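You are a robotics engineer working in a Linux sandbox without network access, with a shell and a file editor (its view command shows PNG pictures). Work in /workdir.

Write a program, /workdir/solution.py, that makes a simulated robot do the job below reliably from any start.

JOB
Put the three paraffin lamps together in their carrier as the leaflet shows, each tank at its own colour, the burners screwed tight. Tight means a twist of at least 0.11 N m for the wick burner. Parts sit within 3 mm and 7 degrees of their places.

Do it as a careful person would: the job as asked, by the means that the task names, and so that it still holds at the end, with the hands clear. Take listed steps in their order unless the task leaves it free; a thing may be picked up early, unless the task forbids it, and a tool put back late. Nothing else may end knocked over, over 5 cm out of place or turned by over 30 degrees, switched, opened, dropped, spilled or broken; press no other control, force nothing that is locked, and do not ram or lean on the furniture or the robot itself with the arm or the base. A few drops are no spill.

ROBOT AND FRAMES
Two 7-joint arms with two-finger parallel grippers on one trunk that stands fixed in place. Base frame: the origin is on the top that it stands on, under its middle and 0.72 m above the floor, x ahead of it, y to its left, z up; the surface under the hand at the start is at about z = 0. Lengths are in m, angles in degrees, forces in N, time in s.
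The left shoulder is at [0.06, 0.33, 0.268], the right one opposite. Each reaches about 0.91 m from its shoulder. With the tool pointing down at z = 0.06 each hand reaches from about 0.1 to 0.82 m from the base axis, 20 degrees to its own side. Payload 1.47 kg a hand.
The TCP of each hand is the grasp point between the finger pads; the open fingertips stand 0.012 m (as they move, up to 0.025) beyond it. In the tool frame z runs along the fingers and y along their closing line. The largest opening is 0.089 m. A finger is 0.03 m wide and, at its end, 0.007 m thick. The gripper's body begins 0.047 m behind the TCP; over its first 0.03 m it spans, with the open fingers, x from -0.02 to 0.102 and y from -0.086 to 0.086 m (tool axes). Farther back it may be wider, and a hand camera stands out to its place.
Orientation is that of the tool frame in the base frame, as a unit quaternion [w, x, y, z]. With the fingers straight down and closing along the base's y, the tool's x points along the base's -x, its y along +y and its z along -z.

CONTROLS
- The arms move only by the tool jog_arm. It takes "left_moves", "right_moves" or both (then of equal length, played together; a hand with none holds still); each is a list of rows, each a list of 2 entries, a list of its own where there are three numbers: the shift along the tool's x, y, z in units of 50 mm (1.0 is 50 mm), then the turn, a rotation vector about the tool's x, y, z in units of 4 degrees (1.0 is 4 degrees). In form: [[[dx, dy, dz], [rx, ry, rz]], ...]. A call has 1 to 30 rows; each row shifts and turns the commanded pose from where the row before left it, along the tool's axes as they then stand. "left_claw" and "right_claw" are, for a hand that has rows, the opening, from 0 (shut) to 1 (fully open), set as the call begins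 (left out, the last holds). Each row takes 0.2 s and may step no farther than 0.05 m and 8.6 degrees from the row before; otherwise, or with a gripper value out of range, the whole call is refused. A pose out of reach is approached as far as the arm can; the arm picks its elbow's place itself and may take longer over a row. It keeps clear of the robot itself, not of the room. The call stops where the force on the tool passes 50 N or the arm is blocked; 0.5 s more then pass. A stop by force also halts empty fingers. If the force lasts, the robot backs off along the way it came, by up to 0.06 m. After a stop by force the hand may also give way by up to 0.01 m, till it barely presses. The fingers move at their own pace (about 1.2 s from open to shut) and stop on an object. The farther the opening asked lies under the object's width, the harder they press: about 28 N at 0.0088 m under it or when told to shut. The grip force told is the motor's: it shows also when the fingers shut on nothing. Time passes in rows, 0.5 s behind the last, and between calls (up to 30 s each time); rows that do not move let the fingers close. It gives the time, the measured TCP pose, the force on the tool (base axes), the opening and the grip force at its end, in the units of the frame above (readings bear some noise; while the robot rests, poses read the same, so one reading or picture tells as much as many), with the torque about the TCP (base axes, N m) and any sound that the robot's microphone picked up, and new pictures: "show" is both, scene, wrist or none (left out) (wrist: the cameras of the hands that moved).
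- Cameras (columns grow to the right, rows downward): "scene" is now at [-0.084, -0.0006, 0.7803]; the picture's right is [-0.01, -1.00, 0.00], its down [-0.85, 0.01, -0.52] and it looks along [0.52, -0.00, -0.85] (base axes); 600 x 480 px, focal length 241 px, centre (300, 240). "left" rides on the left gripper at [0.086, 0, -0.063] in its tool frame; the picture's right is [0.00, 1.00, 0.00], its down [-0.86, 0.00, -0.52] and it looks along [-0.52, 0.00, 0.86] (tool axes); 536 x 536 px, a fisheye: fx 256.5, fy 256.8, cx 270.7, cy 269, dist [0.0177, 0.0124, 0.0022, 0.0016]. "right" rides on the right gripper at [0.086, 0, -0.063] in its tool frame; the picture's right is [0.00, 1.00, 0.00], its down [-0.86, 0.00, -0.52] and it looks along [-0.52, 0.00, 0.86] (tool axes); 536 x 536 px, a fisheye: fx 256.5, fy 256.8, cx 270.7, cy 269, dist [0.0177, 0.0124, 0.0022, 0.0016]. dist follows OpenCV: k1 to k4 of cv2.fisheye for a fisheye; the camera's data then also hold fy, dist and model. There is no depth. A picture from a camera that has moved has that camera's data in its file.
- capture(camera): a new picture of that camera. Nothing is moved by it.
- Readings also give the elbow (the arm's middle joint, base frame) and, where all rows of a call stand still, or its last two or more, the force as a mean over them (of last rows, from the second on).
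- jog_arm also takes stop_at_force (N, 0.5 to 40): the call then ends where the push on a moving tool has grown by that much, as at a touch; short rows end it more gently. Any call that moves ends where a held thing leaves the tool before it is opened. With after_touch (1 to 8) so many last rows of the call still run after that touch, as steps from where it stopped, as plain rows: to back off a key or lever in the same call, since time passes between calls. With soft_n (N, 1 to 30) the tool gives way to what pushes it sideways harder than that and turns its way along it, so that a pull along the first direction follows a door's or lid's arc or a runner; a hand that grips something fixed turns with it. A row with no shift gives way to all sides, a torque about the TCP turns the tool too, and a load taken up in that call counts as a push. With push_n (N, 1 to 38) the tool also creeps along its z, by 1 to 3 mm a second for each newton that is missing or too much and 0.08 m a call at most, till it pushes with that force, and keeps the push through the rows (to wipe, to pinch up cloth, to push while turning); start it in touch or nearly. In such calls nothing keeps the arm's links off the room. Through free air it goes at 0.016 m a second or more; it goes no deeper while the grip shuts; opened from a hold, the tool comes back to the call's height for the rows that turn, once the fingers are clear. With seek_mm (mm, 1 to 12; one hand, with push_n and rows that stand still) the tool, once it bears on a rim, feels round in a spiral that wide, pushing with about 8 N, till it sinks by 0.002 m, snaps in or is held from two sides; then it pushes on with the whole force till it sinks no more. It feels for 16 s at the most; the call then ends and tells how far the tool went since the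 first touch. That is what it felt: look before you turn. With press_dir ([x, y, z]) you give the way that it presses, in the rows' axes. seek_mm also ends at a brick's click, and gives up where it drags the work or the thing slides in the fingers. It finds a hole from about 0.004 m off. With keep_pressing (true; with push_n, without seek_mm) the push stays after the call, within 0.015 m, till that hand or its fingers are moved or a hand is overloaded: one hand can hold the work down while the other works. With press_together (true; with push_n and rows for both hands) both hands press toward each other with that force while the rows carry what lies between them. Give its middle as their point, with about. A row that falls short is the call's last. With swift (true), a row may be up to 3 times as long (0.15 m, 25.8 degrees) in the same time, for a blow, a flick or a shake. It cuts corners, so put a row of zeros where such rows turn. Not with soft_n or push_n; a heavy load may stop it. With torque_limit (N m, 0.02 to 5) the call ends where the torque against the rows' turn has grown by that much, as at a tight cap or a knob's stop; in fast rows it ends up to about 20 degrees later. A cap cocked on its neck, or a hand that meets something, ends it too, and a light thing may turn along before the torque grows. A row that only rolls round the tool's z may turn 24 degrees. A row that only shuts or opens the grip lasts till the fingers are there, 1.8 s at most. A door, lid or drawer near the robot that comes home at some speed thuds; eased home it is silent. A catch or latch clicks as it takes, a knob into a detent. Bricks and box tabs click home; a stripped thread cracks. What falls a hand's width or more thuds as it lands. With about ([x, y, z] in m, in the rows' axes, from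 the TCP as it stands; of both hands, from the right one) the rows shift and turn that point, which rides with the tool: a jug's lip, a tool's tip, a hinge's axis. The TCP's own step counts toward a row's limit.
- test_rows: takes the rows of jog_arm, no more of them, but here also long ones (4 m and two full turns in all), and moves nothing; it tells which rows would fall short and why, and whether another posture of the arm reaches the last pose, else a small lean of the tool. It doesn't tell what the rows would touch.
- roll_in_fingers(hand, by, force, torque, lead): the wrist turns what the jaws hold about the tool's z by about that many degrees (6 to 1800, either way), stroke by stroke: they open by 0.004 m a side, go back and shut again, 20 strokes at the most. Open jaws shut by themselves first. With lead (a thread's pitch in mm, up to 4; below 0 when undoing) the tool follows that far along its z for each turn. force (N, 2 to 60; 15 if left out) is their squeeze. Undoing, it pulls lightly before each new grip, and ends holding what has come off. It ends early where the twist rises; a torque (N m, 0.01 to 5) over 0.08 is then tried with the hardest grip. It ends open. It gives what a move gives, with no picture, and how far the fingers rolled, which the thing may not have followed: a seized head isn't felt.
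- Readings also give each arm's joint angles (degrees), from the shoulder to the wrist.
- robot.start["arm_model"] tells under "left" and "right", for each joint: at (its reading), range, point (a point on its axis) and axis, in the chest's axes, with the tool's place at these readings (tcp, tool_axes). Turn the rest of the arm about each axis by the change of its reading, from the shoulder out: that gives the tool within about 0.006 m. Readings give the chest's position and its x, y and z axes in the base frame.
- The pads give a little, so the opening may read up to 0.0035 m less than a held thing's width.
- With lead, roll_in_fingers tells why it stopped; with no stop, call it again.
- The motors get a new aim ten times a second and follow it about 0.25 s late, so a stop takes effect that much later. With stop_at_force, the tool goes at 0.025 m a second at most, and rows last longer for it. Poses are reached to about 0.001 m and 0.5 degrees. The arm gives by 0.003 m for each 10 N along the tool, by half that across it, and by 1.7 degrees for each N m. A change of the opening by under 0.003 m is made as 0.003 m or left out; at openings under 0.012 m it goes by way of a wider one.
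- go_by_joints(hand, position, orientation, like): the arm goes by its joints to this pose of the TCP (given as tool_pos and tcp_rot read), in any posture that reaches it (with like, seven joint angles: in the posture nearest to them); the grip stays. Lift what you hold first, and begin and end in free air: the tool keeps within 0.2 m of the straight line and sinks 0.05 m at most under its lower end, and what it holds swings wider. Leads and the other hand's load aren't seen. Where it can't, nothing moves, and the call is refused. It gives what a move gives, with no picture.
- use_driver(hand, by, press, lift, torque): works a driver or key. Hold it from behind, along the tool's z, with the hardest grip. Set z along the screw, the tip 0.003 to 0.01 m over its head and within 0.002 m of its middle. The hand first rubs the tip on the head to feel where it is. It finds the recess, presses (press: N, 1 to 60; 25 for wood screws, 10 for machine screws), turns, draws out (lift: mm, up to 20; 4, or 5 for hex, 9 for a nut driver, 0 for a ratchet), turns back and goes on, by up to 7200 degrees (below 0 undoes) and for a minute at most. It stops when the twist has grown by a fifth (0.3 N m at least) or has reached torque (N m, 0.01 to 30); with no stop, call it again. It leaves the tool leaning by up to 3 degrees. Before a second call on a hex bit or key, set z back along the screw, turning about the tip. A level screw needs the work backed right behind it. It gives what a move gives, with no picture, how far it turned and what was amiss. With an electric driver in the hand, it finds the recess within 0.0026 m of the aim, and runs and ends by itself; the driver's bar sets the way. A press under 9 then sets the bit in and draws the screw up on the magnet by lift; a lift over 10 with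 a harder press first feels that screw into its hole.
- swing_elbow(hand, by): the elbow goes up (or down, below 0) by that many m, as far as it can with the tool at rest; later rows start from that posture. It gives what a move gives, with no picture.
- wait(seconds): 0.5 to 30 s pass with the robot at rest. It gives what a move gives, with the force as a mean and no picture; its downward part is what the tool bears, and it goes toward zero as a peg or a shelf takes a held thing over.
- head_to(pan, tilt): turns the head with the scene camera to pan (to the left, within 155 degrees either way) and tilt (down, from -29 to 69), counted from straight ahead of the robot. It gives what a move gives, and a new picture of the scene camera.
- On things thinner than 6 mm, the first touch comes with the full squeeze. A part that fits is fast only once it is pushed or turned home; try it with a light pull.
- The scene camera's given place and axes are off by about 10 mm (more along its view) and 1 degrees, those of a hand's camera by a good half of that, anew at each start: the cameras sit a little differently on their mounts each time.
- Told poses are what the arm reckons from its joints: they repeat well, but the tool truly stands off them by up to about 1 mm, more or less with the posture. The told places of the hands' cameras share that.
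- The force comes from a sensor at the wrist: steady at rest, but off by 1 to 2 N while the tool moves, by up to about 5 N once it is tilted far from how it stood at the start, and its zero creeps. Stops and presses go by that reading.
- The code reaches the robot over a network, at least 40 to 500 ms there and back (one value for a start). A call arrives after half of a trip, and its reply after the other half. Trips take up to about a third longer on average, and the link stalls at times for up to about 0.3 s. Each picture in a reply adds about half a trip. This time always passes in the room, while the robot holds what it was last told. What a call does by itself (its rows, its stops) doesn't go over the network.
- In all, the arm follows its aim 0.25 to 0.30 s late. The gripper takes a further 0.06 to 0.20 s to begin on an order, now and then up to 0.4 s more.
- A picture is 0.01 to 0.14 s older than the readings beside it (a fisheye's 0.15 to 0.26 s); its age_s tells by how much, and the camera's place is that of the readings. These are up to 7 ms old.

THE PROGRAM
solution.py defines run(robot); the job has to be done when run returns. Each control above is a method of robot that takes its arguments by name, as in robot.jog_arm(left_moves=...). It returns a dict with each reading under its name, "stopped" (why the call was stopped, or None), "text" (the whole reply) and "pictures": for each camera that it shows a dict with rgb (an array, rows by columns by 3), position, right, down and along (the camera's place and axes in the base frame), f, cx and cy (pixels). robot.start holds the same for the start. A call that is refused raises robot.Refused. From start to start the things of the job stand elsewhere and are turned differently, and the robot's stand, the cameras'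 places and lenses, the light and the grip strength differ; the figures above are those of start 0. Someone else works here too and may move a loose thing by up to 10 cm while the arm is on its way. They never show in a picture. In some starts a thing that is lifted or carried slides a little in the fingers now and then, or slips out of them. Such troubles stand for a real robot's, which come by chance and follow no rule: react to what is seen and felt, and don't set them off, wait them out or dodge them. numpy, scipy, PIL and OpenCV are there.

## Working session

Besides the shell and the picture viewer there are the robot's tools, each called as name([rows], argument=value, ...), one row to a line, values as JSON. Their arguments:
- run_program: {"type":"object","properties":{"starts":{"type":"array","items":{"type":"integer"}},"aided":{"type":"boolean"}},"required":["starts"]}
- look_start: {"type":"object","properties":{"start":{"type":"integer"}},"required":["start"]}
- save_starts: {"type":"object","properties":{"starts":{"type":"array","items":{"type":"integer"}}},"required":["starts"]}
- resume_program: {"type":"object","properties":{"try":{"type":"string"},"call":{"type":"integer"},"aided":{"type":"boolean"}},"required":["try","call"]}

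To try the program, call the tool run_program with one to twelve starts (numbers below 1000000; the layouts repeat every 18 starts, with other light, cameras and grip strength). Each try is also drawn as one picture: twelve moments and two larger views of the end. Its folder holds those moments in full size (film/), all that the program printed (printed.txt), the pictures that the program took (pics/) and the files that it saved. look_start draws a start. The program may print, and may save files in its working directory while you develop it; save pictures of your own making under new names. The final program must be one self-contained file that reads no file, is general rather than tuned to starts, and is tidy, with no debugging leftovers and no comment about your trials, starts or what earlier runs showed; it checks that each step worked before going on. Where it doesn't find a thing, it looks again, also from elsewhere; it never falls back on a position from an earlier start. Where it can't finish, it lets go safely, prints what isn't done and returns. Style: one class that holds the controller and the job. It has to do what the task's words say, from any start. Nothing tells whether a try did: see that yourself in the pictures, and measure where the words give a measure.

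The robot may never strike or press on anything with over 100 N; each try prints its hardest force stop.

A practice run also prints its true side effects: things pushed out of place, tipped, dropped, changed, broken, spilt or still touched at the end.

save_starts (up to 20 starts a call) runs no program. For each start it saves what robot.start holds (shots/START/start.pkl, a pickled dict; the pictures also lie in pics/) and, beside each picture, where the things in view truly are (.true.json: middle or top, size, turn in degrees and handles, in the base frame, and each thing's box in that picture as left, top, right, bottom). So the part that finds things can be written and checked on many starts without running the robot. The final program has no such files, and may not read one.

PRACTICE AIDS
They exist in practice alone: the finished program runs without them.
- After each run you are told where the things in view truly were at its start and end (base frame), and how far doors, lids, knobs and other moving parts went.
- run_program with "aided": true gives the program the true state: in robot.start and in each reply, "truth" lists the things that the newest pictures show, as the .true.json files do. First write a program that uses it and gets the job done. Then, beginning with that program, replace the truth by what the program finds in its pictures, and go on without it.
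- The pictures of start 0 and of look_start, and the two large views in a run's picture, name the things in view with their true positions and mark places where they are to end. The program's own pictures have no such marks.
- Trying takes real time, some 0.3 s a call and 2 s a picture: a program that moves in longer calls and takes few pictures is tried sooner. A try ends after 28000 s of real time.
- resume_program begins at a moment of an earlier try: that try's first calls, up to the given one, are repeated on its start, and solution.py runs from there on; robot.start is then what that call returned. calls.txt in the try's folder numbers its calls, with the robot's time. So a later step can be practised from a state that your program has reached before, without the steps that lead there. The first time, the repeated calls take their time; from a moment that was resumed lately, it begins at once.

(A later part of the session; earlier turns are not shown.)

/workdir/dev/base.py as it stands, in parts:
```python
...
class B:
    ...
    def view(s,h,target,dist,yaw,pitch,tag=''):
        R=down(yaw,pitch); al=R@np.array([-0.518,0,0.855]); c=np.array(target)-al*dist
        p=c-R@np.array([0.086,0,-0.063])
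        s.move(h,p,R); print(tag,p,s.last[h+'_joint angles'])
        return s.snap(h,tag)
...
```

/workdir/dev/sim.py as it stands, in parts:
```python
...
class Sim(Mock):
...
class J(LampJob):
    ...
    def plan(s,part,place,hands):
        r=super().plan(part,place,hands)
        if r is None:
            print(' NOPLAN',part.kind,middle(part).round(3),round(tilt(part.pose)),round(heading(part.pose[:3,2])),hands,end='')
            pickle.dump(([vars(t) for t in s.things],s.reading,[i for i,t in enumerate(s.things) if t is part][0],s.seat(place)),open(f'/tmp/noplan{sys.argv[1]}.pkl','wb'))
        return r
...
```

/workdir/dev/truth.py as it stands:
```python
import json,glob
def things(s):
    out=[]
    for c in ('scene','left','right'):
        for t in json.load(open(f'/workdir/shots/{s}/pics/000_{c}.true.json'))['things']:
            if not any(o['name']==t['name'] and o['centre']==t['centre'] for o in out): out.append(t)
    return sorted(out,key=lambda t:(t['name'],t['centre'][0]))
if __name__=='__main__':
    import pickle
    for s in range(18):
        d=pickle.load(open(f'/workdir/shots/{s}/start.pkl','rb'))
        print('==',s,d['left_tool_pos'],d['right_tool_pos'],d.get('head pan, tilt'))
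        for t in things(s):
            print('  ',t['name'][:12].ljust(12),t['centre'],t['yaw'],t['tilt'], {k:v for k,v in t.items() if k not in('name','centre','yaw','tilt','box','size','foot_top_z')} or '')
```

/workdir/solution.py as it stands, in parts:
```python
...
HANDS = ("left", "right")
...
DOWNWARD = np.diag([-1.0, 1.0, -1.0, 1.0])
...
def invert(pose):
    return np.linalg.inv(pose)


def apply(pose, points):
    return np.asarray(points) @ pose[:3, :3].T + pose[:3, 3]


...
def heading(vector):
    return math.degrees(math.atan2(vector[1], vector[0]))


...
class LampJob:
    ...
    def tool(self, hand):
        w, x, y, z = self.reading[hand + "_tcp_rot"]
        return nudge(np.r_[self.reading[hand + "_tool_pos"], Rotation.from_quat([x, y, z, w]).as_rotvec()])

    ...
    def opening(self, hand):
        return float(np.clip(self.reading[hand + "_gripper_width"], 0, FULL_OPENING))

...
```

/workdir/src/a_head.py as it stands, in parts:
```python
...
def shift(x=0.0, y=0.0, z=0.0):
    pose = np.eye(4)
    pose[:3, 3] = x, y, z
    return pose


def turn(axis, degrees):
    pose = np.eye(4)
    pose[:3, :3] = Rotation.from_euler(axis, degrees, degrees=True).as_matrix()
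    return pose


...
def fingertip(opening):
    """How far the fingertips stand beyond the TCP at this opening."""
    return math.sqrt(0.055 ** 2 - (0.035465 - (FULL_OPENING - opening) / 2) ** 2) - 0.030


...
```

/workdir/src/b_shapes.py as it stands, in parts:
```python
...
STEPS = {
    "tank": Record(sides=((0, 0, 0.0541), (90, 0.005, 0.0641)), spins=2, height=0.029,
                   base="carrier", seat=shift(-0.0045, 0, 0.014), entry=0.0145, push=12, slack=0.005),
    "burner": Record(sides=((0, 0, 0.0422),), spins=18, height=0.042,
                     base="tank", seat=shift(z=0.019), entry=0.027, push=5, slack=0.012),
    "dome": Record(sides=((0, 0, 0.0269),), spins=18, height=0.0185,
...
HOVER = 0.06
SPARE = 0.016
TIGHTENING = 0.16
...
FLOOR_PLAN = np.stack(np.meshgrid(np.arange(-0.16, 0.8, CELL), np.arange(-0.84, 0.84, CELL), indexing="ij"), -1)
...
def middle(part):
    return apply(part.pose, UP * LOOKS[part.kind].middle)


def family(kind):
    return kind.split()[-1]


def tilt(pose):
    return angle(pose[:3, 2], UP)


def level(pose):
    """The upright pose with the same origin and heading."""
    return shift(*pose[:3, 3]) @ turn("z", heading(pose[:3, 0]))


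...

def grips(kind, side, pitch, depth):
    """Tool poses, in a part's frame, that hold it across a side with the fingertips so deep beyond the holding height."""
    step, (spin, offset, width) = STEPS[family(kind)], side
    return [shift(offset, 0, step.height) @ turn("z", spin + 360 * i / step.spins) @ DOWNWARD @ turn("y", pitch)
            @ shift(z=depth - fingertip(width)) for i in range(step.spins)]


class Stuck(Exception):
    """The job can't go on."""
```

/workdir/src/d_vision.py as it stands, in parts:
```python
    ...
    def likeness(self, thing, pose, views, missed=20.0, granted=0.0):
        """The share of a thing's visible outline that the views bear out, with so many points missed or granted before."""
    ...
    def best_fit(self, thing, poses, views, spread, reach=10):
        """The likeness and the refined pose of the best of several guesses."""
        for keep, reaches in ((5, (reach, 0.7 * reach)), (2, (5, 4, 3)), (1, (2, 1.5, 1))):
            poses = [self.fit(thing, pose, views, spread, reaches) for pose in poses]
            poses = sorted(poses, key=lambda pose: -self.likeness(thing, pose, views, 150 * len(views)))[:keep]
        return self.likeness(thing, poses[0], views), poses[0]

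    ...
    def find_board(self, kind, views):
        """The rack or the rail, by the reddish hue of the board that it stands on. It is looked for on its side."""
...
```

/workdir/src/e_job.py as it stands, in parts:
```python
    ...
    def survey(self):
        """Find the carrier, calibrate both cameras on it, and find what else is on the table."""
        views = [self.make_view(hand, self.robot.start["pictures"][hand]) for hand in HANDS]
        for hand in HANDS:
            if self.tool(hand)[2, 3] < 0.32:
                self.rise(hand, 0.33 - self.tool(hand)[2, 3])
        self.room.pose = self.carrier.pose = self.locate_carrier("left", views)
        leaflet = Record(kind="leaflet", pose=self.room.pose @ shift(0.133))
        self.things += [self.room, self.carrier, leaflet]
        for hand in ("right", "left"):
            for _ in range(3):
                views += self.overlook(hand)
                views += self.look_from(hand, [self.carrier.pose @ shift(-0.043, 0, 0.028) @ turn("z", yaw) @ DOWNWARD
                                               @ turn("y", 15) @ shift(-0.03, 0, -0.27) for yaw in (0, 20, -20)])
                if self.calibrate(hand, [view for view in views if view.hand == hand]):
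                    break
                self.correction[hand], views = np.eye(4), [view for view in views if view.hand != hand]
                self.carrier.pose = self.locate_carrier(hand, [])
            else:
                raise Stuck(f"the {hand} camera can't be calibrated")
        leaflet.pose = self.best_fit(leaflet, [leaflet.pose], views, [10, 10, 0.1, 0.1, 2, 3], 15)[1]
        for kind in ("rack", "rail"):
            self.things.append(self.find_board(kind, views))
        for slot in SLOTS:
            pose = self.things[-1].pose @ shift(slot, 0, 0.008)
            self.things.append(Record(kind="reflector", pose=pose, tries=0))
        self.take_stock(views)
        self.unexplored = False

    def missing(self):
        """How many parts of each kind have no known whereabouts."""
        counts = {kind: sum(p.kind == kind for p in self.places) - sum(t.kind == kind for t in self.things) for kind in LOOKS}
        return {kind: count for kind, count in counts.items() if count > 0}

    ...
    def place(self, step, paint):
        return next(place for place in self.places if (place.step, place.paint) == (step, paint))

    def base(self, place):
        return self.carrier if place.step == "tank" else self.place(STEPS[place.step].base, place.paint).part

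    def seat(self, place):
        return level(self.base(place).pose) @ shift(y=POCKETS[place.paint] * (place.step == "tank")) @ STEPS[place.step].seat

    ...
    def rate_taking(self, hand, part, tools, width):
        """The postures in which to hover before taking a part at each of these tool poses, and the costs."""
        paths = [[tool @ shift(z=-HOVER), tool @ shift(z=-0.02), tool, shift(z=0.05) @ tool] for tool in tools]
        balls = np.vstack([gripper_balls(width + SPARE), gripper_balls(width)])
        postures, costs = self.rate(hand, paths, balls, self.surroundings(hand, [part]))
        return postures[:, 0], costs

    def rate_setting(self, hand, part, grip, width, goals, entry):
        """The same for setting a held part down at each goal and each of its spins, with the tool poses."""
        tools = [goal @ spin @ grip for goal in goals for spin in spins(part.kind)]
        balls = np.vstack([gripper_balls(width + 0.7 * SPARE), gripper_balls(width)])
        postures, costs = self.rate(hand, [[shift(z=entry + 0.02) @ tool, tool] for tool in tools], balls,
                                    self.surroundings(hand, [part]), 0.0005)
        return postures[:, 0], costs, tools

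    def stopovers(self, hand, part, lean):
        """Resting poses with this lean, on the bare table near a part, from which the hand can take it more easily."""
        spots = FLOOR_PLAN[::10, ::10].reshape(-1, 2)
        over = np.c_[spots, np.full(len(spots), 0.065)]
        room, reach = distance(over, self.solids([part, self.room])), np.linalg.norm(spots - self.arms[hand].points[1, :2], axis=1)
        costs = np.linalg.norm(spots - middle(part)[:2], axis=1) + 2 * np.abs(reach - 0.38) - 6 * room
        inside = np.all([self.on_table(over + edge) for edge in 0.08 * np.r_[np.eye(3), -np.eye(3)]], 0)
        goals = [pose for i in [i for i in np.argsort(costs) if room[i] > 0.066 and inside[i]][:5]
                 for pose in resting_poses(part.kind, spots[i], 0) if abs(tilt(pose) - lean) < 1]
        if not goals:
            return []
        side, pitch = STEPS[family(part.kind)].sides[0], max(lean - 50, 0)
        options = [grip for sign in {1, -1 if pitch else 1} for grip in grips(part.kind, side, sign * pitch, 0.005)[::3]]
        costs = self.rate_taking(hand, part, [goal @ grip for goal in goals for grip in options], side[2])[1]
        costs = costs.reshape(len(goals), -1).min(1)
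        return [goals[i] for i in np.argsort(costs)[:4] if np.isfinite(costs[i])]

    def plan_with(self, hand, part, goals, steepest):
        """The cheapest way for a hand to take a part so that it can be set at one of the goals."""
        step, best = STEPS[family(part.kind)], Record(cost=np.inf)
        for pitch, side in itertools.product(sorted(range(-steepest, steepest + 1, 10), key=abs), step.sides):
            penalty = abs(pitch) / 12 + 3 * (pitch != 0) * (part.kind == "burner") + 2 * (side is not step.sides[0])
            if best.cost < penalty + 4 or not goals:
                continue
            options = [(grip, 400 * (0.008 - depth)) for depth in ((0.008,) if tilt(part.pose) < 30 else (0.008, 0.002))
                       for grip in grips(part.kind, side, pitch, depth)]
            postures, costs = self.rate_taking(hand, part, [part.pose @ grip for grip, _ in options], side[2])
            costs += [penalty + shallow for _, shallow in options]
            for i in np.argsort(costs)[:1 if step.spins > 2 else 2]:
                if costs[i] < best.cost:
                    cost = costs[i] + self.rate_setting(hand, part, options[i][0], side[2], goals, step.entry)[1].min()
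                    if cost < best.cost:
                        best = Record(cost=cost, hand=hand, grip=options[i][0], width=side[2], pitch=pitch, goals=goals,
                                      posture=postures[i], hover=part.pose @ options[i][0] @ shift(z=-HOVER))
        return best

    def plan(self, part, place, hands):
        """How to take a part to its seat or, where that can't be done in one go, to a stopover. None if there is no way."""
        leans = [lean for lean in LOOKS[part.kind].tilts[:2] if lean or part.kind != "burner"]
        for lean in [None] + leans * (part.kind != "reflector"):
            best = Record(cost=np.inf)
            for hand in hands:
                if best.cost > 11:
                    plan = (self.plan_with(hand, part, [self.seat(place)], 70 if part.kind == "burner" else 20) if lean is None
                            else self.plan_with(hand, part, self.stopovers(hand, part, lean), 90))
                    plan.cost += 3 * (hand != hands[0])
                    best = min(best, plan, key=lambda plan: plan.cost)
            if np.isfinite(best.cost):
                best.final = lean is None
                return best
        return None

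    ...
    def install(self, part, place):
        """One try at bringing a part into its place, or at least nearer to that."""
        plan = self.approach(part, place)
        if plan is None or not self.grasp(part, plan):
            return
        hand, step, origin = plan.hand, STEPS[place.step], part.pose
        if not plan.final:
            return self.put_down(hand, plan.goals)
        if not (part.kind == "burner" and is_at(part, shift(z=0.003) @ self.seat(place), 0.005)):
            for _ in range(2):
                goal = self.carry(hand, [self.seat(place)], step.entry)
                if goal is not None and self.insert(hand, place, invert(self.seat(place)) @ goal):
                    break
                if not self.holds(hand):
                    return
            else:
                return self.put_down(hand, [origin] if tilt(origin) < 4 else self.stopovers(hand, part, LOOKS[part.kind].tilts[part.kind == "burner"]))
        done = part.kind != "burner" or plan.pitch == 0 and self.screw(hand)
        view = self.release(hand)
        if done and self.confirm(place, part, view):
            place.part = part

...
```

View /workdir/view/a.png

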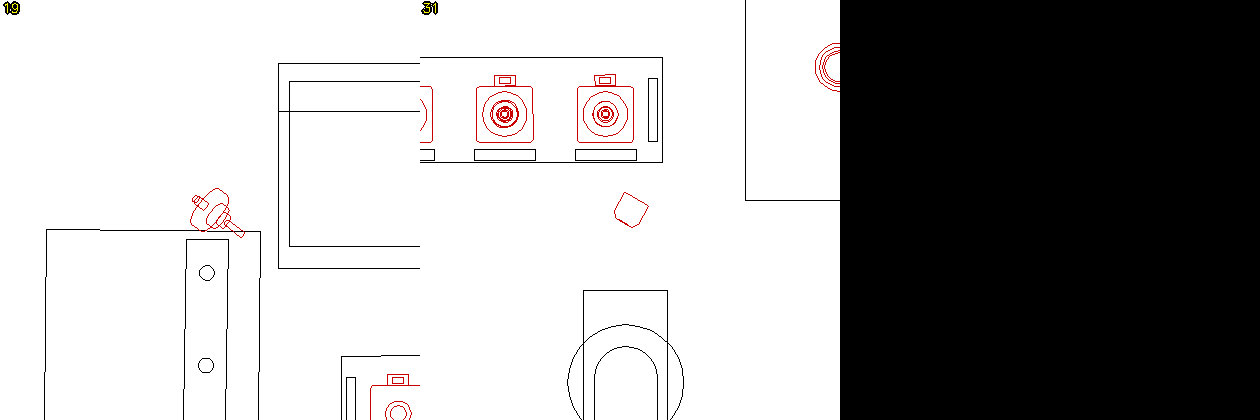

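```bash
cd /workdir; export OMP_NUM_THREADS=1 OPENBLAS_NUM_THREADS=1; python - <<'E'
p='src/b_shapes.py'; s=open(p).read()
s=s.replace("SPARE = 0.016","SPARE = 0.01")
old=s[s.index('def grips'):s.index('class Stuck')]
new='''def grips(kind, side, pitch, depth=0.008, aside=0.0):
    """Tool poses, in a part's frame, that hold it across a side, so deep between the fingers and so far off their middle."""
    step, (spin, offset, width) = STEPS[family(kind)], side
    return [shift(offset, 0, step.height) @ turn("z", spin + 360 * i / step.spins) @ DOWNWARD @ turn("y", pitch)
            @ shift(aside, 0, depth - fingertip(width)) for i in range(step.spins)]


'''
s=s.replace(old,new)
open(p,'w').write(s)
p='src/e_job.py'; s=open(p).read()
s=s.replace("0.7 * SPARE","SPARE")
s=s.replace("spots = FLOOR_PLAN[::10, ::10]","spots = FLOOR_PLAN[::14, ::14]").replace("and inside[i]][:5]","and inside[i]][:6]")
s=s.replace('''        side, pitch = STEPS[family(part.kind)].sides[0], max(lean - 50, 0)
        options = [grip for sign in {1, -1 if pitch else 1} for grip in grips(part.kind, side, sign * pitch, 0.005)[::3]]
''','''        side, pitch = STEPS[family(part.kind)].sides[0], max(lean - 40, 0)
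        options = [grip for signed in {pitch, -pitch} for grip in grips(part.kind, side, signed, 0.002)[::3]]
''')
old=s[s.index('        step, best = STEPS[family(part.kind)], Record(cost=np.inf)'):s.index('    def plan(self')]
new='''        step, best = STEPS[family(part.kind)], Record(cost=np.inf)
        holds = [(0.008, 0)] + [(0.002, 0), (0.004, 0.007), (0.004, -0.007)] * int(tilt(part.pose) > 30)
        ways = [Record(pitch=pitch, side=side, hold=hold, centred=pitch == hold[1] == 0)
                for pitch in range(-steepest, steepest + 1, 10) for side in step.sides for hold in holds]
        for way in ways:
            way.penalty = (abs(way.pitch) / 12 + 2 * (way.side != step.sides[0]) + 2.5 * (way.hold != holds[0])
                           + 3 * (part.kind == "burner" and not way.centred))
        for way in sorted(ways, key=lambda way: way.penalty):
            if best.cost < way.penalty + 4.5 or not goals:
                break
            options, width = grips(part.kind, way.side, way.pitch, *way.hold), way.side[2]
            postures, costs = self.rate_taking(hand, part, [part.pose @ grip for grip in options], width)
            for i in np.argsort(costs)[:1 if step.spins > 2 else 2]:
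                if way.penalty + costs[i] + 1 < best.cost:
                    cost = way.penalty + costs[i] + self.rate_setting(hand, part, options[i], width, goals, step.entry)[1].min()
                    if cost < best.cost:
                        best = Record(cost=cost, hand=hand, grip=options[i], width=width, pitch=way.pitch, centred=way.centred,
                                      goals=goals, posture=postures[i], hover=part.pose @ options[i] @ shift(z=-HOVER))
        return best

'''
s=s.replace(old,new).replace("plan.pitch == 0 and","plan.centred and").replace("self.stopovers(hand, part, lean), 90))","self.stopovers(hand, part, lean), 70 + min(lean, 40) + 20 * (lean == 0)))")
s=s.replace("70 + min(lean, 40) + 20 * (lean == 0)","110")
open(p,'w').write(s)
p='src/c_motion.py'; s=open(p).read()
open(p,'w').write(s)
E
(timeout 560 python dev/sim.py 19 > /tmp/a1.txt 2>&1; python dev/tplan.py 20 21 26 35 >> /tmp/a1.txt 2>&1 & timeout 560 python dev/sim.py 31 "{1:'slide',2:'move',4:'drop',12:'lie'}" > /tmp/a2.txt 2>&1; wait); cat /tmp/a1.txt /tmp/a2.txt | sed 's/ t0 p0 / /g' | cut -c1-900
```

```text
 survey {} [np.float64(1.2), np.float64(0.8)]
  blue tank OK 4;  green tank OK 4;  red tank OK 4;  blue burner OK 4;  green burner OK 4;  red burner -- 4;  red burner OK 3;  red dome -- 5;  red dome -- 4;  red dome -- 4;  red dome OK 4;  green dome OK 4;  blue dome OK 4;  red reflector OK 5; NOPLAN reflector [ 0.264 -0.437  0.083] 0 -62 ('right', 'left')  green reflector -- 0; NOPLAN reflector [ 0.264 -0.437  0.075] 0 -62 ('right', 'left')  green reflector -- 0; NOPLAN reflector [ 0.264 -0.437  0.083] 0 -62 ('right', 'left')  green reflector -- 0; NOPLAN reflector [ 0.264 -0.437  0.075] 0 -62 ('right', 'left')  green reflector -- 0; NOPLAN reflector [ 0.264 -0.437  0.083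] 0 -62 ('right', 'left')  green reflector -- 0; NOPLAN reflector [ 0.264 -0.437  0.075] 0 -62 ('right', 'left')  green reflector -- 0; NOPLAN reflector [ 0.264 -0.437  0.083] 0 -62 ('right', 'left')  green reflector -- 0; NOPLAN reflector [ 0.264 -0.437  0.075] 0 -6
Not done: reflector of the green lamp, reflector of the blue lamp, chimney of the red lamp, chimney of the green lamp, chimney of the blue lamp
seated 10 calls 287 pics 77 cpu 47
The three lamps are put together.
20  | t l c5.8 | t l c3.1 | t l c5.2 | b l c5.4 | b l t60 p-30 c12.6 | b l c2.2 | b l t61 p-40 c10.8 | b l c2.3 | d l c4.4 | d r c4.8 | d r t0 p-10 c4.8 STAND0 NOROUTE | d r c5.7 | r r t0 p-10 c6.3 | r r c3.1 | r r c2.5 | c r c3.0 | c r c2.5 | c r t0 p-20 c5.9 
    calls 227 travels 57 looks 71 sep 41 cpu 26
The three lamps are put together.
21  | t l t10 p0 c5.4 | t l t13 p0 c3.5 | t l t7 p0 c6.3 | b l c6.5 | b l c3.0 | b l t62 p-60 c15.9 | b l c4.0 | d l c5.2 | d r c4.6 | d r c4.5 | r l c4.2 | r r c4.0 | r r c2.7 | c r c3.5 | c r t0 p-20 c10.3 | c r c3.4 
    calls 218 travels 52 looks 63 sep 44 cpu 14
The three lamps are put together.
26  | t r t0 p10 c9.2 | t l t7 p0 c3.1 | t l c6.1 | b l c2.9 | b l t63 p-30 c9.0 | b l c2.1 | b l t64 p10 c15.1 | b l c2.2 | d r c5.2 | d r t0 p-20 c6.4 STAND0 | d r c5.8 | d r c4.7 | r r t0 p10 c5.5 | r r c3.1 | r r c2.7 | c r c3.1 | c r c3.1 | c r c2.7 
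    calls 230 travels 56 looks 70 sep 38 cpu 20
The three lamps are put together.
35  | t l t7 p-10 c7.0 | t l t5 p0 c2.9 | t l t14 p0 c4.8 | b l c2.9 | b l c2.6 | b l t61 p-90 c14.5 STAND61 | b l t61 p0 c3.8 | d r c4.7 | d r c6.7 | d r t0 p-20 c5.1 STAND0 | d r c8.3 | r r c2.8 | r r c2.8 | r r c3.7 | c r c2.4 | c r c2.6 | c r t99 p80 c11.4 STAND0 | c r c2.7 
    calls 234 travels 57 looks 72 sep 43 cpu 45
 survey {} [np.float64(1.6), np.float64(0.8)]
   EVENT slide blue tank
  blue tank OK 4;  green tank OK 4;   EVENT move burner
     now at [0.2335 0.3508 0.0024] 62
 SEARCH {'burner': 1} -> {}
  red tank -- 4;  red tank OK 4;   EVENT drop burner
     now at [0.3795 0.3148 0.0024] 62
 NOROUTE left [ 36. -36. -22. 152. -14.  70.  28.] [ 58.  -6.  -3. 138.   6.  56.  31.] SEARCH {'burner': 1} -> {}
  blue burner -- 4;  blue burner -- 4;  blue burner OK 3;  green burner -- 4;  green burner OK 3;  red burner -- 4;  red burner OK 3;  red dome OK 4;   EVENT lie dome
     now at [ 0.1745 -0.0106  0.0132] 90
 NOROUTE right [ 63.   8.   4. 120.  -1.  51. -13.] [ 63.   9.   4. 120.  -1.  51. -13.] SEARCH {'dome': 1} -> {}
  green dome -- 4;  green dome -- 4;  green dome -- 4;  blue dome -- 4;  green dome OK 4;  blue dome OK 4;  red reflector OK 8; NOPLAN reflector [ 0.212 -0.287  0.082] 0 -64 ('right', 'left')  green reflector -- 0; NOPLAN reflector [ 0.212 -0.287  0.074] 0 -64 ('right', 'left')  green reflector -- 0; NOPLAN reflector [ 0.212 -0.287  0.082] 0 -64 ('right', 'left')  green reflector -- 0; NOPLAN reflector [ 0.212 -0.287  0.074] 0 -64 ('right', 'left')  green reflector -- 0; NOPLAN reflector [ 0.212 -0.287  0.082] 0 -64 ('right', 'left')  green reflector -- 0; NOPLAN reflector [ 0.212 -0.287  0.074] 0 -64 ('right', 'left')  green reflector -- 0; NOPLAN reflector [ 0.212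 -0.287  0.082] 0 -64 ('right', 'left')  green reflector -- 0; NOPLAN reflector [ 0.212 -0.287  0.074] 0 -64 ('right', 'left')  green reflector -- 0; NOPLAN reflector [ 0.212 -0.287  0.082] 0 -64 ('right', 'left')  green refle
Not done: reflector of the green lamp, reflector of the blue lamp, chimney of the red lamp, chimney of the green lamp, chimney of the blue lamp
seated 10 calls 362 pics 97 cpu 110
```

```bash
cd /workdir; export OMP_NUM_THREADS=1 OPENBLAS_NUM_THREADS=1; python - <<'E'
p='src/e_job.py'; s=open(p).read()
s=s.replace('''        for kind in ("rack", "rail"):
            self.things.append(self.find_board(kind, views))
        for slot in SLOTS:
            pose = self.things[-1].pose @ shift(slot, 0, 0.008)
            self.things.append(Record(kind="reflector", pose=pose, tries=0))
''','''        rack, rail = self.find_board("rack", views), self.find_board("rail", views)
        self.things += [rack, rail, *[Record(kind="reflector", pose=rail.pose @ shift(x, 0, 0.008), tries=0) for x in SLOTS]]
''')
open(p,'w').write(s)
E
cat > dev/t_job.py <<'E'
    # dev
import pickle, time, traceback
np.set_printoptions(precision=4,suppress=True,linewidth=200)
def kind_of(t):
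    n=t['name']
    if 'rail' in n or 'rack' in n or 'board' in n: return None
    return n.split()[0]+' tank' if 'tank' in n else 'burner' if 'wick' in n else 'dome' if 'dome' in n else 'chimney' if 'glass' in n else 'reflector' if 'reflector' in n else 'carrier' if 'carrier' in n else None
CEN=dict(tank=[.0053,0,.023],burner=[0,0,.03],dome=[0,0,.0125],chimney=[0,0,.048],reflector=[0,0,.0465],carrier=[0,0,.026])
def mm(v): return '['+' '.join('%.1f'%(x*1e3) for x in v)+']'
def six(d): return mm(d[:3,3])+'<'+' '.join('%.1f'%x for x in Rotation.from_matrix(d[:3,:3]).as_rotvec(degrees=True))+'>'
class Logged(LampJob):
    def __init__(s,robot):
        s.log=open('log.txt','w'); s.snaps=open('snaps.pkl','wb'); s.t0=time.time(); s.ncall=0; s.truth=robot.start.get('truth') or []; s.errors=0; s.story=[]
        super().__init__(robot); pickle.dump({k:v for k,v in robot.start.items() if k!='pictures'},s.snaps)
    def note(s,*a): print(*a,file=s.log); s.log.flush()
    def say(s,*a): s.note('**',*a); s.story.append(' '.join(map(str,a)))
    def command(s,name,**k):
        t=time.time(); h=k.get('hand') or k.get('camera') or ('left' if 'left_moves' in k else 'right'); s.ncall+=1
        try: o=super().command(name,**k)
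        except s.robot.Refused as e:
            s.say('REFUSED',s.ncall,name); s.note(h,'from',s.reading[h+'_joint angles'],'to',np.round(k.get('like',[]),1).tolist(),np.round(k.get('position',[]),3),str(e)[:300]); raise
        r=s.reading; extra={a:(round(b,3) if isinstance(b,float) else b) for a,b in k.items() if a not in('hand','position','orientation','like','camera') and not a.endswith('_moves')}
        s.truth=o.get('truth') or s.truth; off=np.abs(np.array(k['like'])-r[h+'_joint angles']).max() if 'like' in k else 0
        s.note(' ',s.ncall,'%.1f'%r['clock'],name[:4],h[0],r[h+'_tool_pos'],np.round(r[h+'_joint angles']).astype(int).tolist(),'w',r[h+'_gripper_width'],'F',r[h+'_contact_force'],extra or '','OFF %s'%np.round(k['like']).astype(int).tolist() if off>12 else '',(o.get('stopped') or '')[:160],[(a,b) for a,b in o.items() if 'sound' in a or 'hear' in a] or '')
        if name=='roll_in_fingers' or 'heard' in o['text'] or 'thud' in o['text']: s.note('TEXT',o['text'][:900].replace('\n',' '))
        if o.get('stopped') and 'as much as was asked' not in o['stopped'] and name!='roll_in_fingers': s.say('STOPPED',s.ncall,name,o['stopped'][:70])
        if o.get('pictures'):
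            for hand,p in o['pictures'].items():
                pickle.dump(dict(call=s.ncall,hand=hand,pic={a:b for a,b in p.items() if a!='rgb'},truth=o.get('truth'),reading={a:b for a,b in r.items() if a not in('pictures','truth','text')},
                    things=[vars(t) for t in s.things],held={a:[i for i,t in enumerate(s.things) if t is b] for a,b in s.held.items()},correction=s.correction,stack=[f.name for f in traceback.extract_stack()[-7:-1]]),s.snaps); s.snaps.flush()
        return o
    def true(s,part,pose=None,frame=None):
        pose=part.pose if pose is None else pose; c=apply(pose,CEN[family(part.kind)]); T=[t for t in s.truth if kind_of(t)==part.kind]
        if not T: return 'unseen'
        t=min(T,key=lambda t:np.linalg.norm(t['centre']-c)); d=t['centre']-c
        return 'true-est '+mm(d if frame is None else d@frame[:3,:3])+' tilt %d/%.1f yaw %d/%.1f'%(t['tilt'],tilt(pose),t['yaw'],heading(pose[:3,0])-90)
    def survey(s):
        super().survey(); s.note('SURVEY',s.missing(),[six(s.correction[h]) for h in HANDS])
        for t in s.things[1:]: s.note('   ',t.kind,six(t.pose),round(getattr(t,'likeness',0),2))
        if s.missing(): s.say('missing',s.missing())
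    def plan(s,part,place,hands):
        t=time.process_time(); p=super().plan(part,place,hands)
        s.note('PLAN',part.kind,middle(part).round(3),'tilt %.0f'%tilt(part.pose),p and(p.hand,'pitch',p.pitch,'cost %.1f'%p.cost,p.final,p.centred),'cpu %.1f'%(time.process_time()-t))
        if p is None: s.say('NOPLAN',s.ncall,part.kind)
        return p
    def travel(s,h,g):
        r=super().travel(h,g)
        if not r: s.say('NOROUTE',s.ncall,h); s.note(np.degrees(g).round())
        return r
    def identify(s,part,poses,views):
        r=super().identify(part,poses,views)
        if not s.unexplored: s.note('IDENT',part.kind,'%.2f'%part.likeness,s.true(part))
        return r
    def search(s,*a): s.say('SEARCH',s.ncall,s.missing()); super().search(*a); s.say('->',s.ncall,s.missing())
    def grasp(s,part,plan):
        r=super().grasp(part,plan); T=s.tool(plan.hand)
        s.note('GRASP',r,s.opening(plan.hand),r and six(part.grip@plan.grip),r and s.true(part,T@part.grip,T))
        if not r: s.say('MISSED',s.ncall,part.kind)
        return r
    def measure_held(s,view):
        part=s.held[view.hand]; g=part.grip; before=s.true(part,view.tool@g,view.tool); super().measure_held(view); c=CEN[family(part.kind)]
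        s.note('HELD',part.kind,'prior:',before,'| moved',mm(apply(part.grip,c)-apply(g,c)),'foot',mm(part.grip[:3,3]-g[:3,3]),'like %.2f'%s.likeness(part,part.pose,[view]),'| reading-view',six(invert(view.tool)@s.tool(view.hand)))
    def measure_base(s,place,view):
        b=s.base(place); P=b.pose; r=super().measure_base(place,view)
        s.note('BASE',b.kind,r,six(invert(level(P))@level(b.pose)),'like %.2f'%s.likeness(b,b.pose,[view]),s.true(b))
        if not r: s.say('CARRIER MOVED',s.ncall)
        return r
    def lower(s,hand,goal,entry,push):
        g=super().lower(hand,goal,entry,push); part=s.held[hand]; s.note('LOWER',part.kind,'gap %.1f'%(g*1e3),'off',mm(((s.tool(hand)@part.grip)-goal)[:2,3]),s.true(part,s.tool(hand)@part.grip))
        if g>STEPS[family(part.kind)].slack: s.say('rim',s.ncall,family(part.kind),'%.0f'%(g*1e3))
        return g
    def screw(s,hand):
        z=s.tool(hand)[2,3]; r=super().screw(hand); s.note('SCREW',r,'sank %.1f'%((z-s.tool(hand)[2,3])*1e3))
        if not r: s.say('NOT TIGHT',s.ncall)
        return r
    def confirm(s,place,part,view):
        n=s.ncall; r=super().confirm(place,part,view); s.note('CONFIRM',place.paint,part.kind,r,six(invert(s.seat(place))@part.pose),'like %.2f'%s.likeness(part,part.pose,[view]),s.true(part,s.seat(place)))
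        if not r or s.ncall>n: s.say('confirm',s.ncall,part.kind,r)
        return r
    def install(s,part,place):
        s.note('INSTALL',place.paint,place.step,s.reading['clock'])
        try: super().install(part,place)
        except (Stuck,s.robot.Refused): raise
        except Exception:
            s.errors+=1; s.say('ERROR',s.ncall,traceback.format_exc()[-400:])
            if s.errors>2 or any(s.held.values()): raise Stuck('errors')
def run(robot):
    j=Logged(robot)
    try: j.run()
    finally: print('real',round(time.time()-j.t0),'sim',j.reading['clock'],'calls',j.ncall,'; '.join(j.story)[:900])
E
cat src/[a-z]_*.py dev/t_job.py > solution.py
cat > /tmp/simlog.py <<'E'
import os; os.chdir('/tmp')
exec(open('/workdir/dev/sim.py').read().split('class J(')[0]); exec(open('/workdir/dev/t_job.py').read().split('\n',1)[1])
m=Sim(int(sys.argv[1]),eval(sys.argv[2]) if len(sys.argv)>2 else ()); m.r['text']=''; run(m)
E
timeout 560 python /tmp/simlog.py 23; grep -v '^  [0-9]' /tmp/log.txt | tail -42 | cut -c1-220
```

```text
Giving up: a tank can't be put in
Not done: tank of the red lamp, tank of the green lamp, tank of the blue lamp, burner of the red lamp, burner of the green lamp, burner of the blue lamp, dome of the red lamp, dome of the green lamp, dome of the blue lamp, reflector of the red lamp, reflector of the green lamp, reflector of the blue lamp, chimney of the red lamp, chimney of the green lamp, chimney of the blue lamp
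real 55 sim 0.0 calls 180 missing {'blue tank': 1}
IDENT green tank 0.86 unseen
PLAN green tank [0.395 0.478 0.027] tilt 0 ('left', 'pitch', 0, 'cost 3.8', True, True) cpu 0.0
INSTALL red tank 0.0
PLAN red tank [0.279 0.496 0.029] tilt 0 ('left', 'pitch', 0, 'cost 7.3', True, True) cpu 0.2
IDENT red tank 0.93 unseen
PLAN red tank [0.279 0.496 0.029] tilt 0 ('left', 'pitch', 0, 'cost 7.3', True, True) cpu 0.2
IDENT red tank 0.93 unseen
PLAN red tank [0.279 0.496 0.029] tilt 0 ('left', 'pitch', 0, 'cost 7.3', True, True) cpu 0.2
IDENT red tank 0.93 unseen
PLAN red tank [0.279 0.496 0.029] tilt 0 ('left', 'pitch', 0, 'cost 7.3', True, True) cpu 0.2
INSTALL green tank 0.0
PLAN green tank [0.395 0.478 0.027] tilt 0 ('left', 'pitch', 0, 'cost 3.8', True, True) cpu 0.0
IDENT green tank 0.86 unseen
PLAN green tank [0.395 0.478 0.027] tilt 0 ('left', 'pitch', 0, 'cost 3.8', True, True) cpu 0.0
IDENT green tank 0.86 unseen
PLAN green tank [0.395 0.478 0.027] tilt 0 ('left', 'pitch', 0, 'cost 3.8', True, True) cpu 0.0
IDENT green tank 0.86 unseen
PLAN green tank [0.395 0.478 0.027] tilt 0 ('left', 'pitch', 0, 'cost 3.8', True, True) cpu 0.0
INSTALL red tank 0.0
PLAN red tank [0.279 0.496 0.029] tilt 0 ('left', 'pitch', 0, 'cost 7.3', True, True) cpu 0.2
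IDENT red tank 0.93 unseen
PLAN red tank [0.279 0.496 0.029] tilt 0 ('left', 'pitch', 0, 'cost 7.3', True, True) cpu 0.2
IDENT red tank 0.93 unseen
PLAN red tank [0.279 0.496 0.029] tilt 0 ('left', 'pitch', 0, 'cost 7.3', True, True) cpu 0.2
IDENT red tank 0.93 unseen
PLAN red tank [0.279 0.496 0.029] tilt 0 ('left', 'pitch', 0, 'cost 7.3', True, True) cpu 0.2
INSTALL green tank 0.0
PLAN green tank [0.395 0.478 0.027] tilt 0 ('left', 'pitch', 0, 'cost 3.8', True, True) cpu 0.0
IDENT green tank 0.86 unseen
PLAN green tank [0.395 0.478 0.027] tilt 0 ('left', 'pitch', 0, 'cost 3.8', True, True) cpu 0.0
IDENT green tank 0.86 unseen
PLAN green tank [0.395 0.478 0.027] tilt 0 ('left', 'pitch', 0, 'cost 3.8', True, True) cpu 0.0
IDENT green tank 0.86 unseen
PLAN green tank [0.395 0.478 0.027] tilt 0 ('left', 'pitch', 0, 'cost 3.8', True, True) cpu 0.0
INSTALL red tank 0.0
PLAN red tank [0.279 0.496 0.029] tilt 0 ('left', 'pitch', 0, 'cost 7.3', True, True) cpu 0.2
IDENT red tank 0.93 unseen
PLAN red tank [0.279 0.496 0.029] tilt 0 ('left', 'pitch', 0, 'cost 7.3', True, True) cpu 0.2
IDENT red tank 0.93 unseen
PLAN red tank [0.279 0.496 0.029] tilt 0 ('left', 'pitch', 0, 'cost 7.3', True, True) cpu 0.2
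IDENT red tank 0.93 unseen
PLAN red tank [0.279 0.496 0.029] tilt 0 ('left', 'pitch', 0, 'cost 7.3', True, True) cpu 0.2
```

```bash
cd /workdir; sed -n 28,62p /tmp/log.txt | cut -c1-220
```

```text
  28 0.0 go_b r [0.4655962411398691, -0.22021223242490323, 0.42313285059809513] [69, -14, -50, 94, -2, 95, -142] w 0.0887 F [0.0, 0.0, 0.0]    
  29 0.0 go_b r [0.48526854952581505, -0.34993346918339435, 0.516636285626077] [90, -8, -88, 68, 0, 110, -142] w 0.0887 F [0.0, 0.0, 0.0]    
  30 0.0 go_b l [0.4002658327499598, 0.41060244159820447, 0.3865736305527284] [46, -27, -53, 105, -2, 100, -145] w 0.0887 F [0.0, 0.0, 0.0]    
  31 0.0 go_b l [0.2762267292209894, 0.3967666542845286, 0.29000181317316004] [2, -46, -19, 141, -4, 91, -130] w 0.0887 F [0.0, 0.0, 0.0]    
  32 0.0 jog_ l [0.3821, 0.2617, 0.2919] [34, -31, -18, 134, -9, 76, -159] w 0.0887 F [0.0, 0.0, 0.0] {'show': 'wrist'}   
  33 0.0 go_b l [0.4576057862751156, 0.34999753405410416, 0.295494626890453] [24, -17, -24, 121, -5, 75, -13] w 0.0887 F [0.0, 0.0, 0.0]    
  34 0.0 go_b l [0.5069091909781558, 0.4747769217988338, 0.29000181317316015] [13, -2, -30, 109, -1, 73, 132] w 0.0887 F [0.0, 0.0, 0.0]    
  35 0.0 jog_ l [0.3821, 0.2617, 0.2919] [34, -31, -18, 134, -9, 76, -159] w 0.0887 F [0.0, 0.0, 0.0] {'show': 'wrist'}   
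  36 0.0 go_b l [0.37975828205236556, 0.3468014662089808, 0.29091258381392654] [19, -33, -17, 135, -10, 77, -54] w 0.0887 F [0.0, 0.0, 0.0]    
  37 0.0 go_b l [0.35648288555812113, 0.42607449231448025, 0.29000181317315993] [3, -35, -17, 136, -10, 77, 51] w 0.0887 F [0.0, 0.0, 0.0]    
  38 0.0 jog_ l [0.3821, 0.2617, 0.2919] [34, -31, -18, 134, -9, 76, -159] w 0.0887 F [0.0, 0.0, 0.0] {'show': 'wrist'}   
  39 0.0 go_b l [0.23726478563350673, 0.5171076986205564, 0.29000181317316004] [-16, -49, -21, 143, -15, 84, -59] w 0.0887 F [0.0, 0.0, 0.0]    
  40 0.0 jog_ l [0.3821, 0.2617, 0.2919] [34, -31, -18, 134, -9, 76, -159] w 0.0887 F [0.0, 0.0, 0.0] {'show': 'wrist'}   
  41 0.0 go_b l [0.30623682638656186, 0.13969328520898494, 0.28103719636599434] [42, -25, -11, 132, 7, 83, -129] w 0.0887 F [0.0, 0.0, 0.0]    
  42 0.0 jog_ l [0.3821, 0.2617, 0.2919] [34, -31, -18, 134, -9, 76, -159] w 0.0887 F [0.0, 0.0, 0.0] {'show': 'wrist'}   
  43 0.0 go_b l [0.23206607648700955, 0.09916455760861585, 0.1580018165561737] [65, -32, -12, 158, -8, 54, -140] w 0.0887 F [0.0, 0.0, 0.0]    
  44 0.0 jog_ l [0.3821, 0.2617, 0.2919] [34, -31, -18, 134, -9, 76, -159] w 0.0887 F [0.0, 0.0, 0.0] {'show': 'wrist'}   
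  45 0.0 go_b l [0.21328364252375231, 0.10603624275335777, 0.13800181361398853] [67, -34, -12, 163, -8, 51, -48] w 0.0887 F [0.0, 0.0, 0.0]    
  46 0.0 jog_ l [0.3821, 0.2617, 0.2919] [34, -31, -18, 134, -9, 76, -159] w 0.0887 F [0.0, 0.0, 0.0] {'show': 'wrist'}   
  47 0.0 go_b l [0.30140786123405433, 0.13913798945095715, 0.21357681828471015] [54, -33, -14, 148, -8, 64, -29] w 0.0887 F [0.0, 0.0, 0.0]    
  48 0.0 go_b l [0.1786093638634214, 0.08609396606824454, 0.1380018243621165] [74, -34, -11, 163, -8, 51, 100] w 0.0887 F [0.0, 0.0, 0.0]    
  49 0.0 jog_ l [0.3821, 0.2617, 0.2919] [34, -31, -18, 134, -9, 76, -159] w 0.0887 F [0.0, 0.0, 0.0] {'show': 'wrist'}   
  50 0.0 go_b l [0.31526401700663953, 0.15791876727943682, 0.21343994946508577] [50, -33, -15, 148, -9, 64, -13] w 0.0887 F [0.0, 0.0, 0.0]    
  51 0.0 go_b l [0.21328364252375237, 0.10603624275335771, 0.13800181361398853] [67, -34, -12, 163, -8, 51, 132] w 0.0887 F [0.0, 0.0, 0.0]    
  52 0.0 jog_ l [0.3821, 0.2617, 0.2919] [34, -31, -18, 134, -9, 76, -159] w 0.0887 F [0.0, 0.0, 0.0] {'show': 'wrist'}   
SURVEY {'blue tank': 1} ['[-3.1 0.6 0.5]<-0.1 -0.1 -0.1>', '[-5.8 -1.3 -1.2]<0.1 -0.1 -0.1>']
    room [253.6 97.0 0.0]<0.0 0.0 -0.5> 0
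    carrier [255.0 110.7 0.0]<-0.0 0.0 -0.5> 0
    leaflet [391.0 106.7 -0.0]<-0.2 0.3 -0.0> 0
    rack [242.1 398.9 0.0]<0.0 0.0 -1.7> 0.32
    rail [296.7 -295.9 0.0]<0.0 -0.0 -0.2> 0.89
    reflector [208.7 -295.7 8.0]<0.0 -0.0 -0.2> 0
    reflector [296.7 -295.9 8.0]<0.0 -0.0 -0.2> 0
    reflector [384.7 -296.2 8.0]<0.0 -0.0 -0.2> 0
    red tank [278.9 496.1 6.5]<0.0 0.0 -1.8> 0.94
```

```bash
cd /workdir; export OMP_NUM_THREADS=1 OPENBLAS_NUM_THREADS=1; python - <<'E'
p='src/e_job.py'; s=open(p).read()
s=s.replace('''                raise Stuck(f"the {hand} camera can't be calibrated")
        leaflet.pose = self.best_fit(leaflet, [leaflet.pose], views,''','''                raise Stuck(f"the {hand} camera can't be calibrated")
            self.room.pose, leaflet.pose = self.carrier.pose, self.carrier.pose @ shift(0.133)
        leaflet.pose = self.best_fit(leaflet, [leaflet.pose], views,''')
open(p,'w').write(s)
E
cat src/[a-z]_*.py dev/t_job.py > solution.py
cat > /tmp/simlog.py <<'E'
import os; os.chdir('/tmp')
exec(open('/workdir/dev/sim.py').read().split('class J(')[0]); exec(open('/workdir/dev/t_job.py').read().split('\n',1)[1])
m=Sim(int(sys.argv[1]),eval(sys.argv[2]) if len(sys.argv)>2 else ()); m.r['text']=''; j=Logged(m); m.job=j; j.run(); print(j.story)
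E
cp /tmp/simlog.py dev/simlog.py; timeout 560 python /tmp/simlog.py 23; grep -v '^  [0-9]' /tmp/log.txt | tail -64 | cut -c1-200 | grep -v -e PLAN -e INSTALL
```

```text
The three lamps are put together.
[]
CONFIRM green dome True [-0.0 -0.1 -0.0]<0.0 0.0 20.0> like 0.73 unseen
IDENT dome 0.87 unseen
GRASP True 0.0269 [0.0 0.0 0.0]<0.0 0.0 0.0> unseen
BASE burner True [-0.1 -0.1 -0.0]<0.0 0.0 -0.0> like 0.78 unseen
HELD dome prior: unseen | moved [0.0 -0.0 -0.0] foot [0.0 -0.0 -0.0] like 0.75 | reading-view [0.0 0.0 -0.0]<-0.0 0.0 -0.0>
LOWER dome gap -0.2 off [-0.0 0.0] unseen
CONFIRM blue dome True [-0.1 0.1 -0.0]<-0.0 -0.0 140.0> like 0.73 unseen
IDENT reflector 0.82 unseen
GRASP True 0.003 [0.0 0.0 0.0]<0.0 -0.0 0.0> unseen
BASE red tank True [-0.2 0.2 0.0]<0.0 0.0 -0.0> like 0.66 unseen
HELD reflector prior: unseen | moved [-0.0 0.1 -0.0] foot [-0.0 0.1 -0.0] like 0.58 | reading-view [0.0 0.0 -0.0]<-0.0 0.0 0.0>
LOWER reflector gap -0.3 off [0.0 0.0] unseen
CONFIRM red reflector True [-0.1 -0.1 -0.0]<-0.0 -0.0 0.0> like 0.67 unseen
IDENT reflector 0.82 unseen
GRASP True 0.003 [0.0 0.0 0.0]<0.0 0.0 0.0> unseen
BASE green tank True [0.0 0.1 -0.0]<0.0 0.0 0.0> like 0.63 unseen
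HELD reflector prior: unseen | moved [-0.0 0.1 -0.2] foot [-0.0 0.1 -0.2] like 0.48 | reading-view [0.0 0.0 -0.0]<0.0 -0.0 0.0>
LOWER reflector gap -0.6 off [0.0 -0.0] unseen
CONFIRM green reflector True [-0.0 -0.1 -0.0]<-0.0 -0.0 -0.0> like 0.67 unseen
IDENT reflector 0.82 unseen
GRASP True 0.003 [0.0 0.0 0.0]<0.0 -0.0 0.0> unseen
BASE blue tank True [-0.1 -0.1 -0.0]<0.0 0.0 -0.0> like 0.67 unseen
HELD reflector prior: unseen | moved [-0.0 0.1 -0.2] foot [-0.0 0.1 -0.2] like 0.49 | reading-view [0.0 0.0 -0.0]<-0.0 0.0 0.0>
LOWER reflector gap -0.5 off [0.0 -0.0] unseen
CONFIRM blue reflector True [-0.1 -0.1 -0.0]<-0.0 -0.0 -0.0> like 0.67 unseen
IDENT chimney 0.85 unseen
GRASP True 0.0296 [0.0 0.0 -0.0]<-0.0 0.0 -0.0> unseen
BASE burner True [0.1 -0.3 -0.0]<0.0 0.0 0.0> like 0.69 unseen
HELD chimney prior: unseen | moved [-0.0 -0.0 -0.1] foot [0.0 -0.0 -0.1] like 0.61 | reading-view [0.0 0.0 -0.0]<-0.0 0.0 0.0>
LOWER chimney gap -0.3 off [0.0 0.0] unseen
CONFIRM red chimney True [0.2 -0.2 -0.0]<0.0 -0.0 80.0> like 0.73 unseen
IDENT chimney 0.87 unseen
GRASP True 0.0296 [0.0 0.0 -0.0]<0.0 -0.0 -0.0> unseen
BASE burner True [-0.1 -0.2 0.0]<0.0 0.0 -0.0> like 0.42 unseen
HELD chimney prior: unseen | moved [-0.0 -0.0 -0.2] foot [-0.0 -0.0 -0.2] like 0.54 | reading-view [0.0 0.0 -0.0]<0.0 0.0 0.0>
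LOWER chimney gap -0.3 off [0.0 0.0] unseen
CONFIRM green chimney True [0.1 -0.1 -0.0]<0.0 -0.0 60.0> like 0.63 unseen
IDENT chimney 0.87 unseen
GRASP True 0.0296 [-0.0 -0.0 -0.0]<0.0 -0.0 -0.0> unseen
BASE burner True [0.0 0.0 -0.0]<0.0 0.0 -0.0> like 0.70 unseen
HELD chimney prior: unseen | moved [0.0 0.0 -0.2] foot [0.1 0.0 -0.2] like 0.67 | reading-view [0.0 -0.0 -0.0]<-0.0 0.0 0.0>
LOWER chimney gap -0.3 off [0.0 0.0] unseen
CONFIRM blue chimney True [-0.2 0.2 -0.0]<-0.0 0.0 160.0> like 0.73 unseen
```

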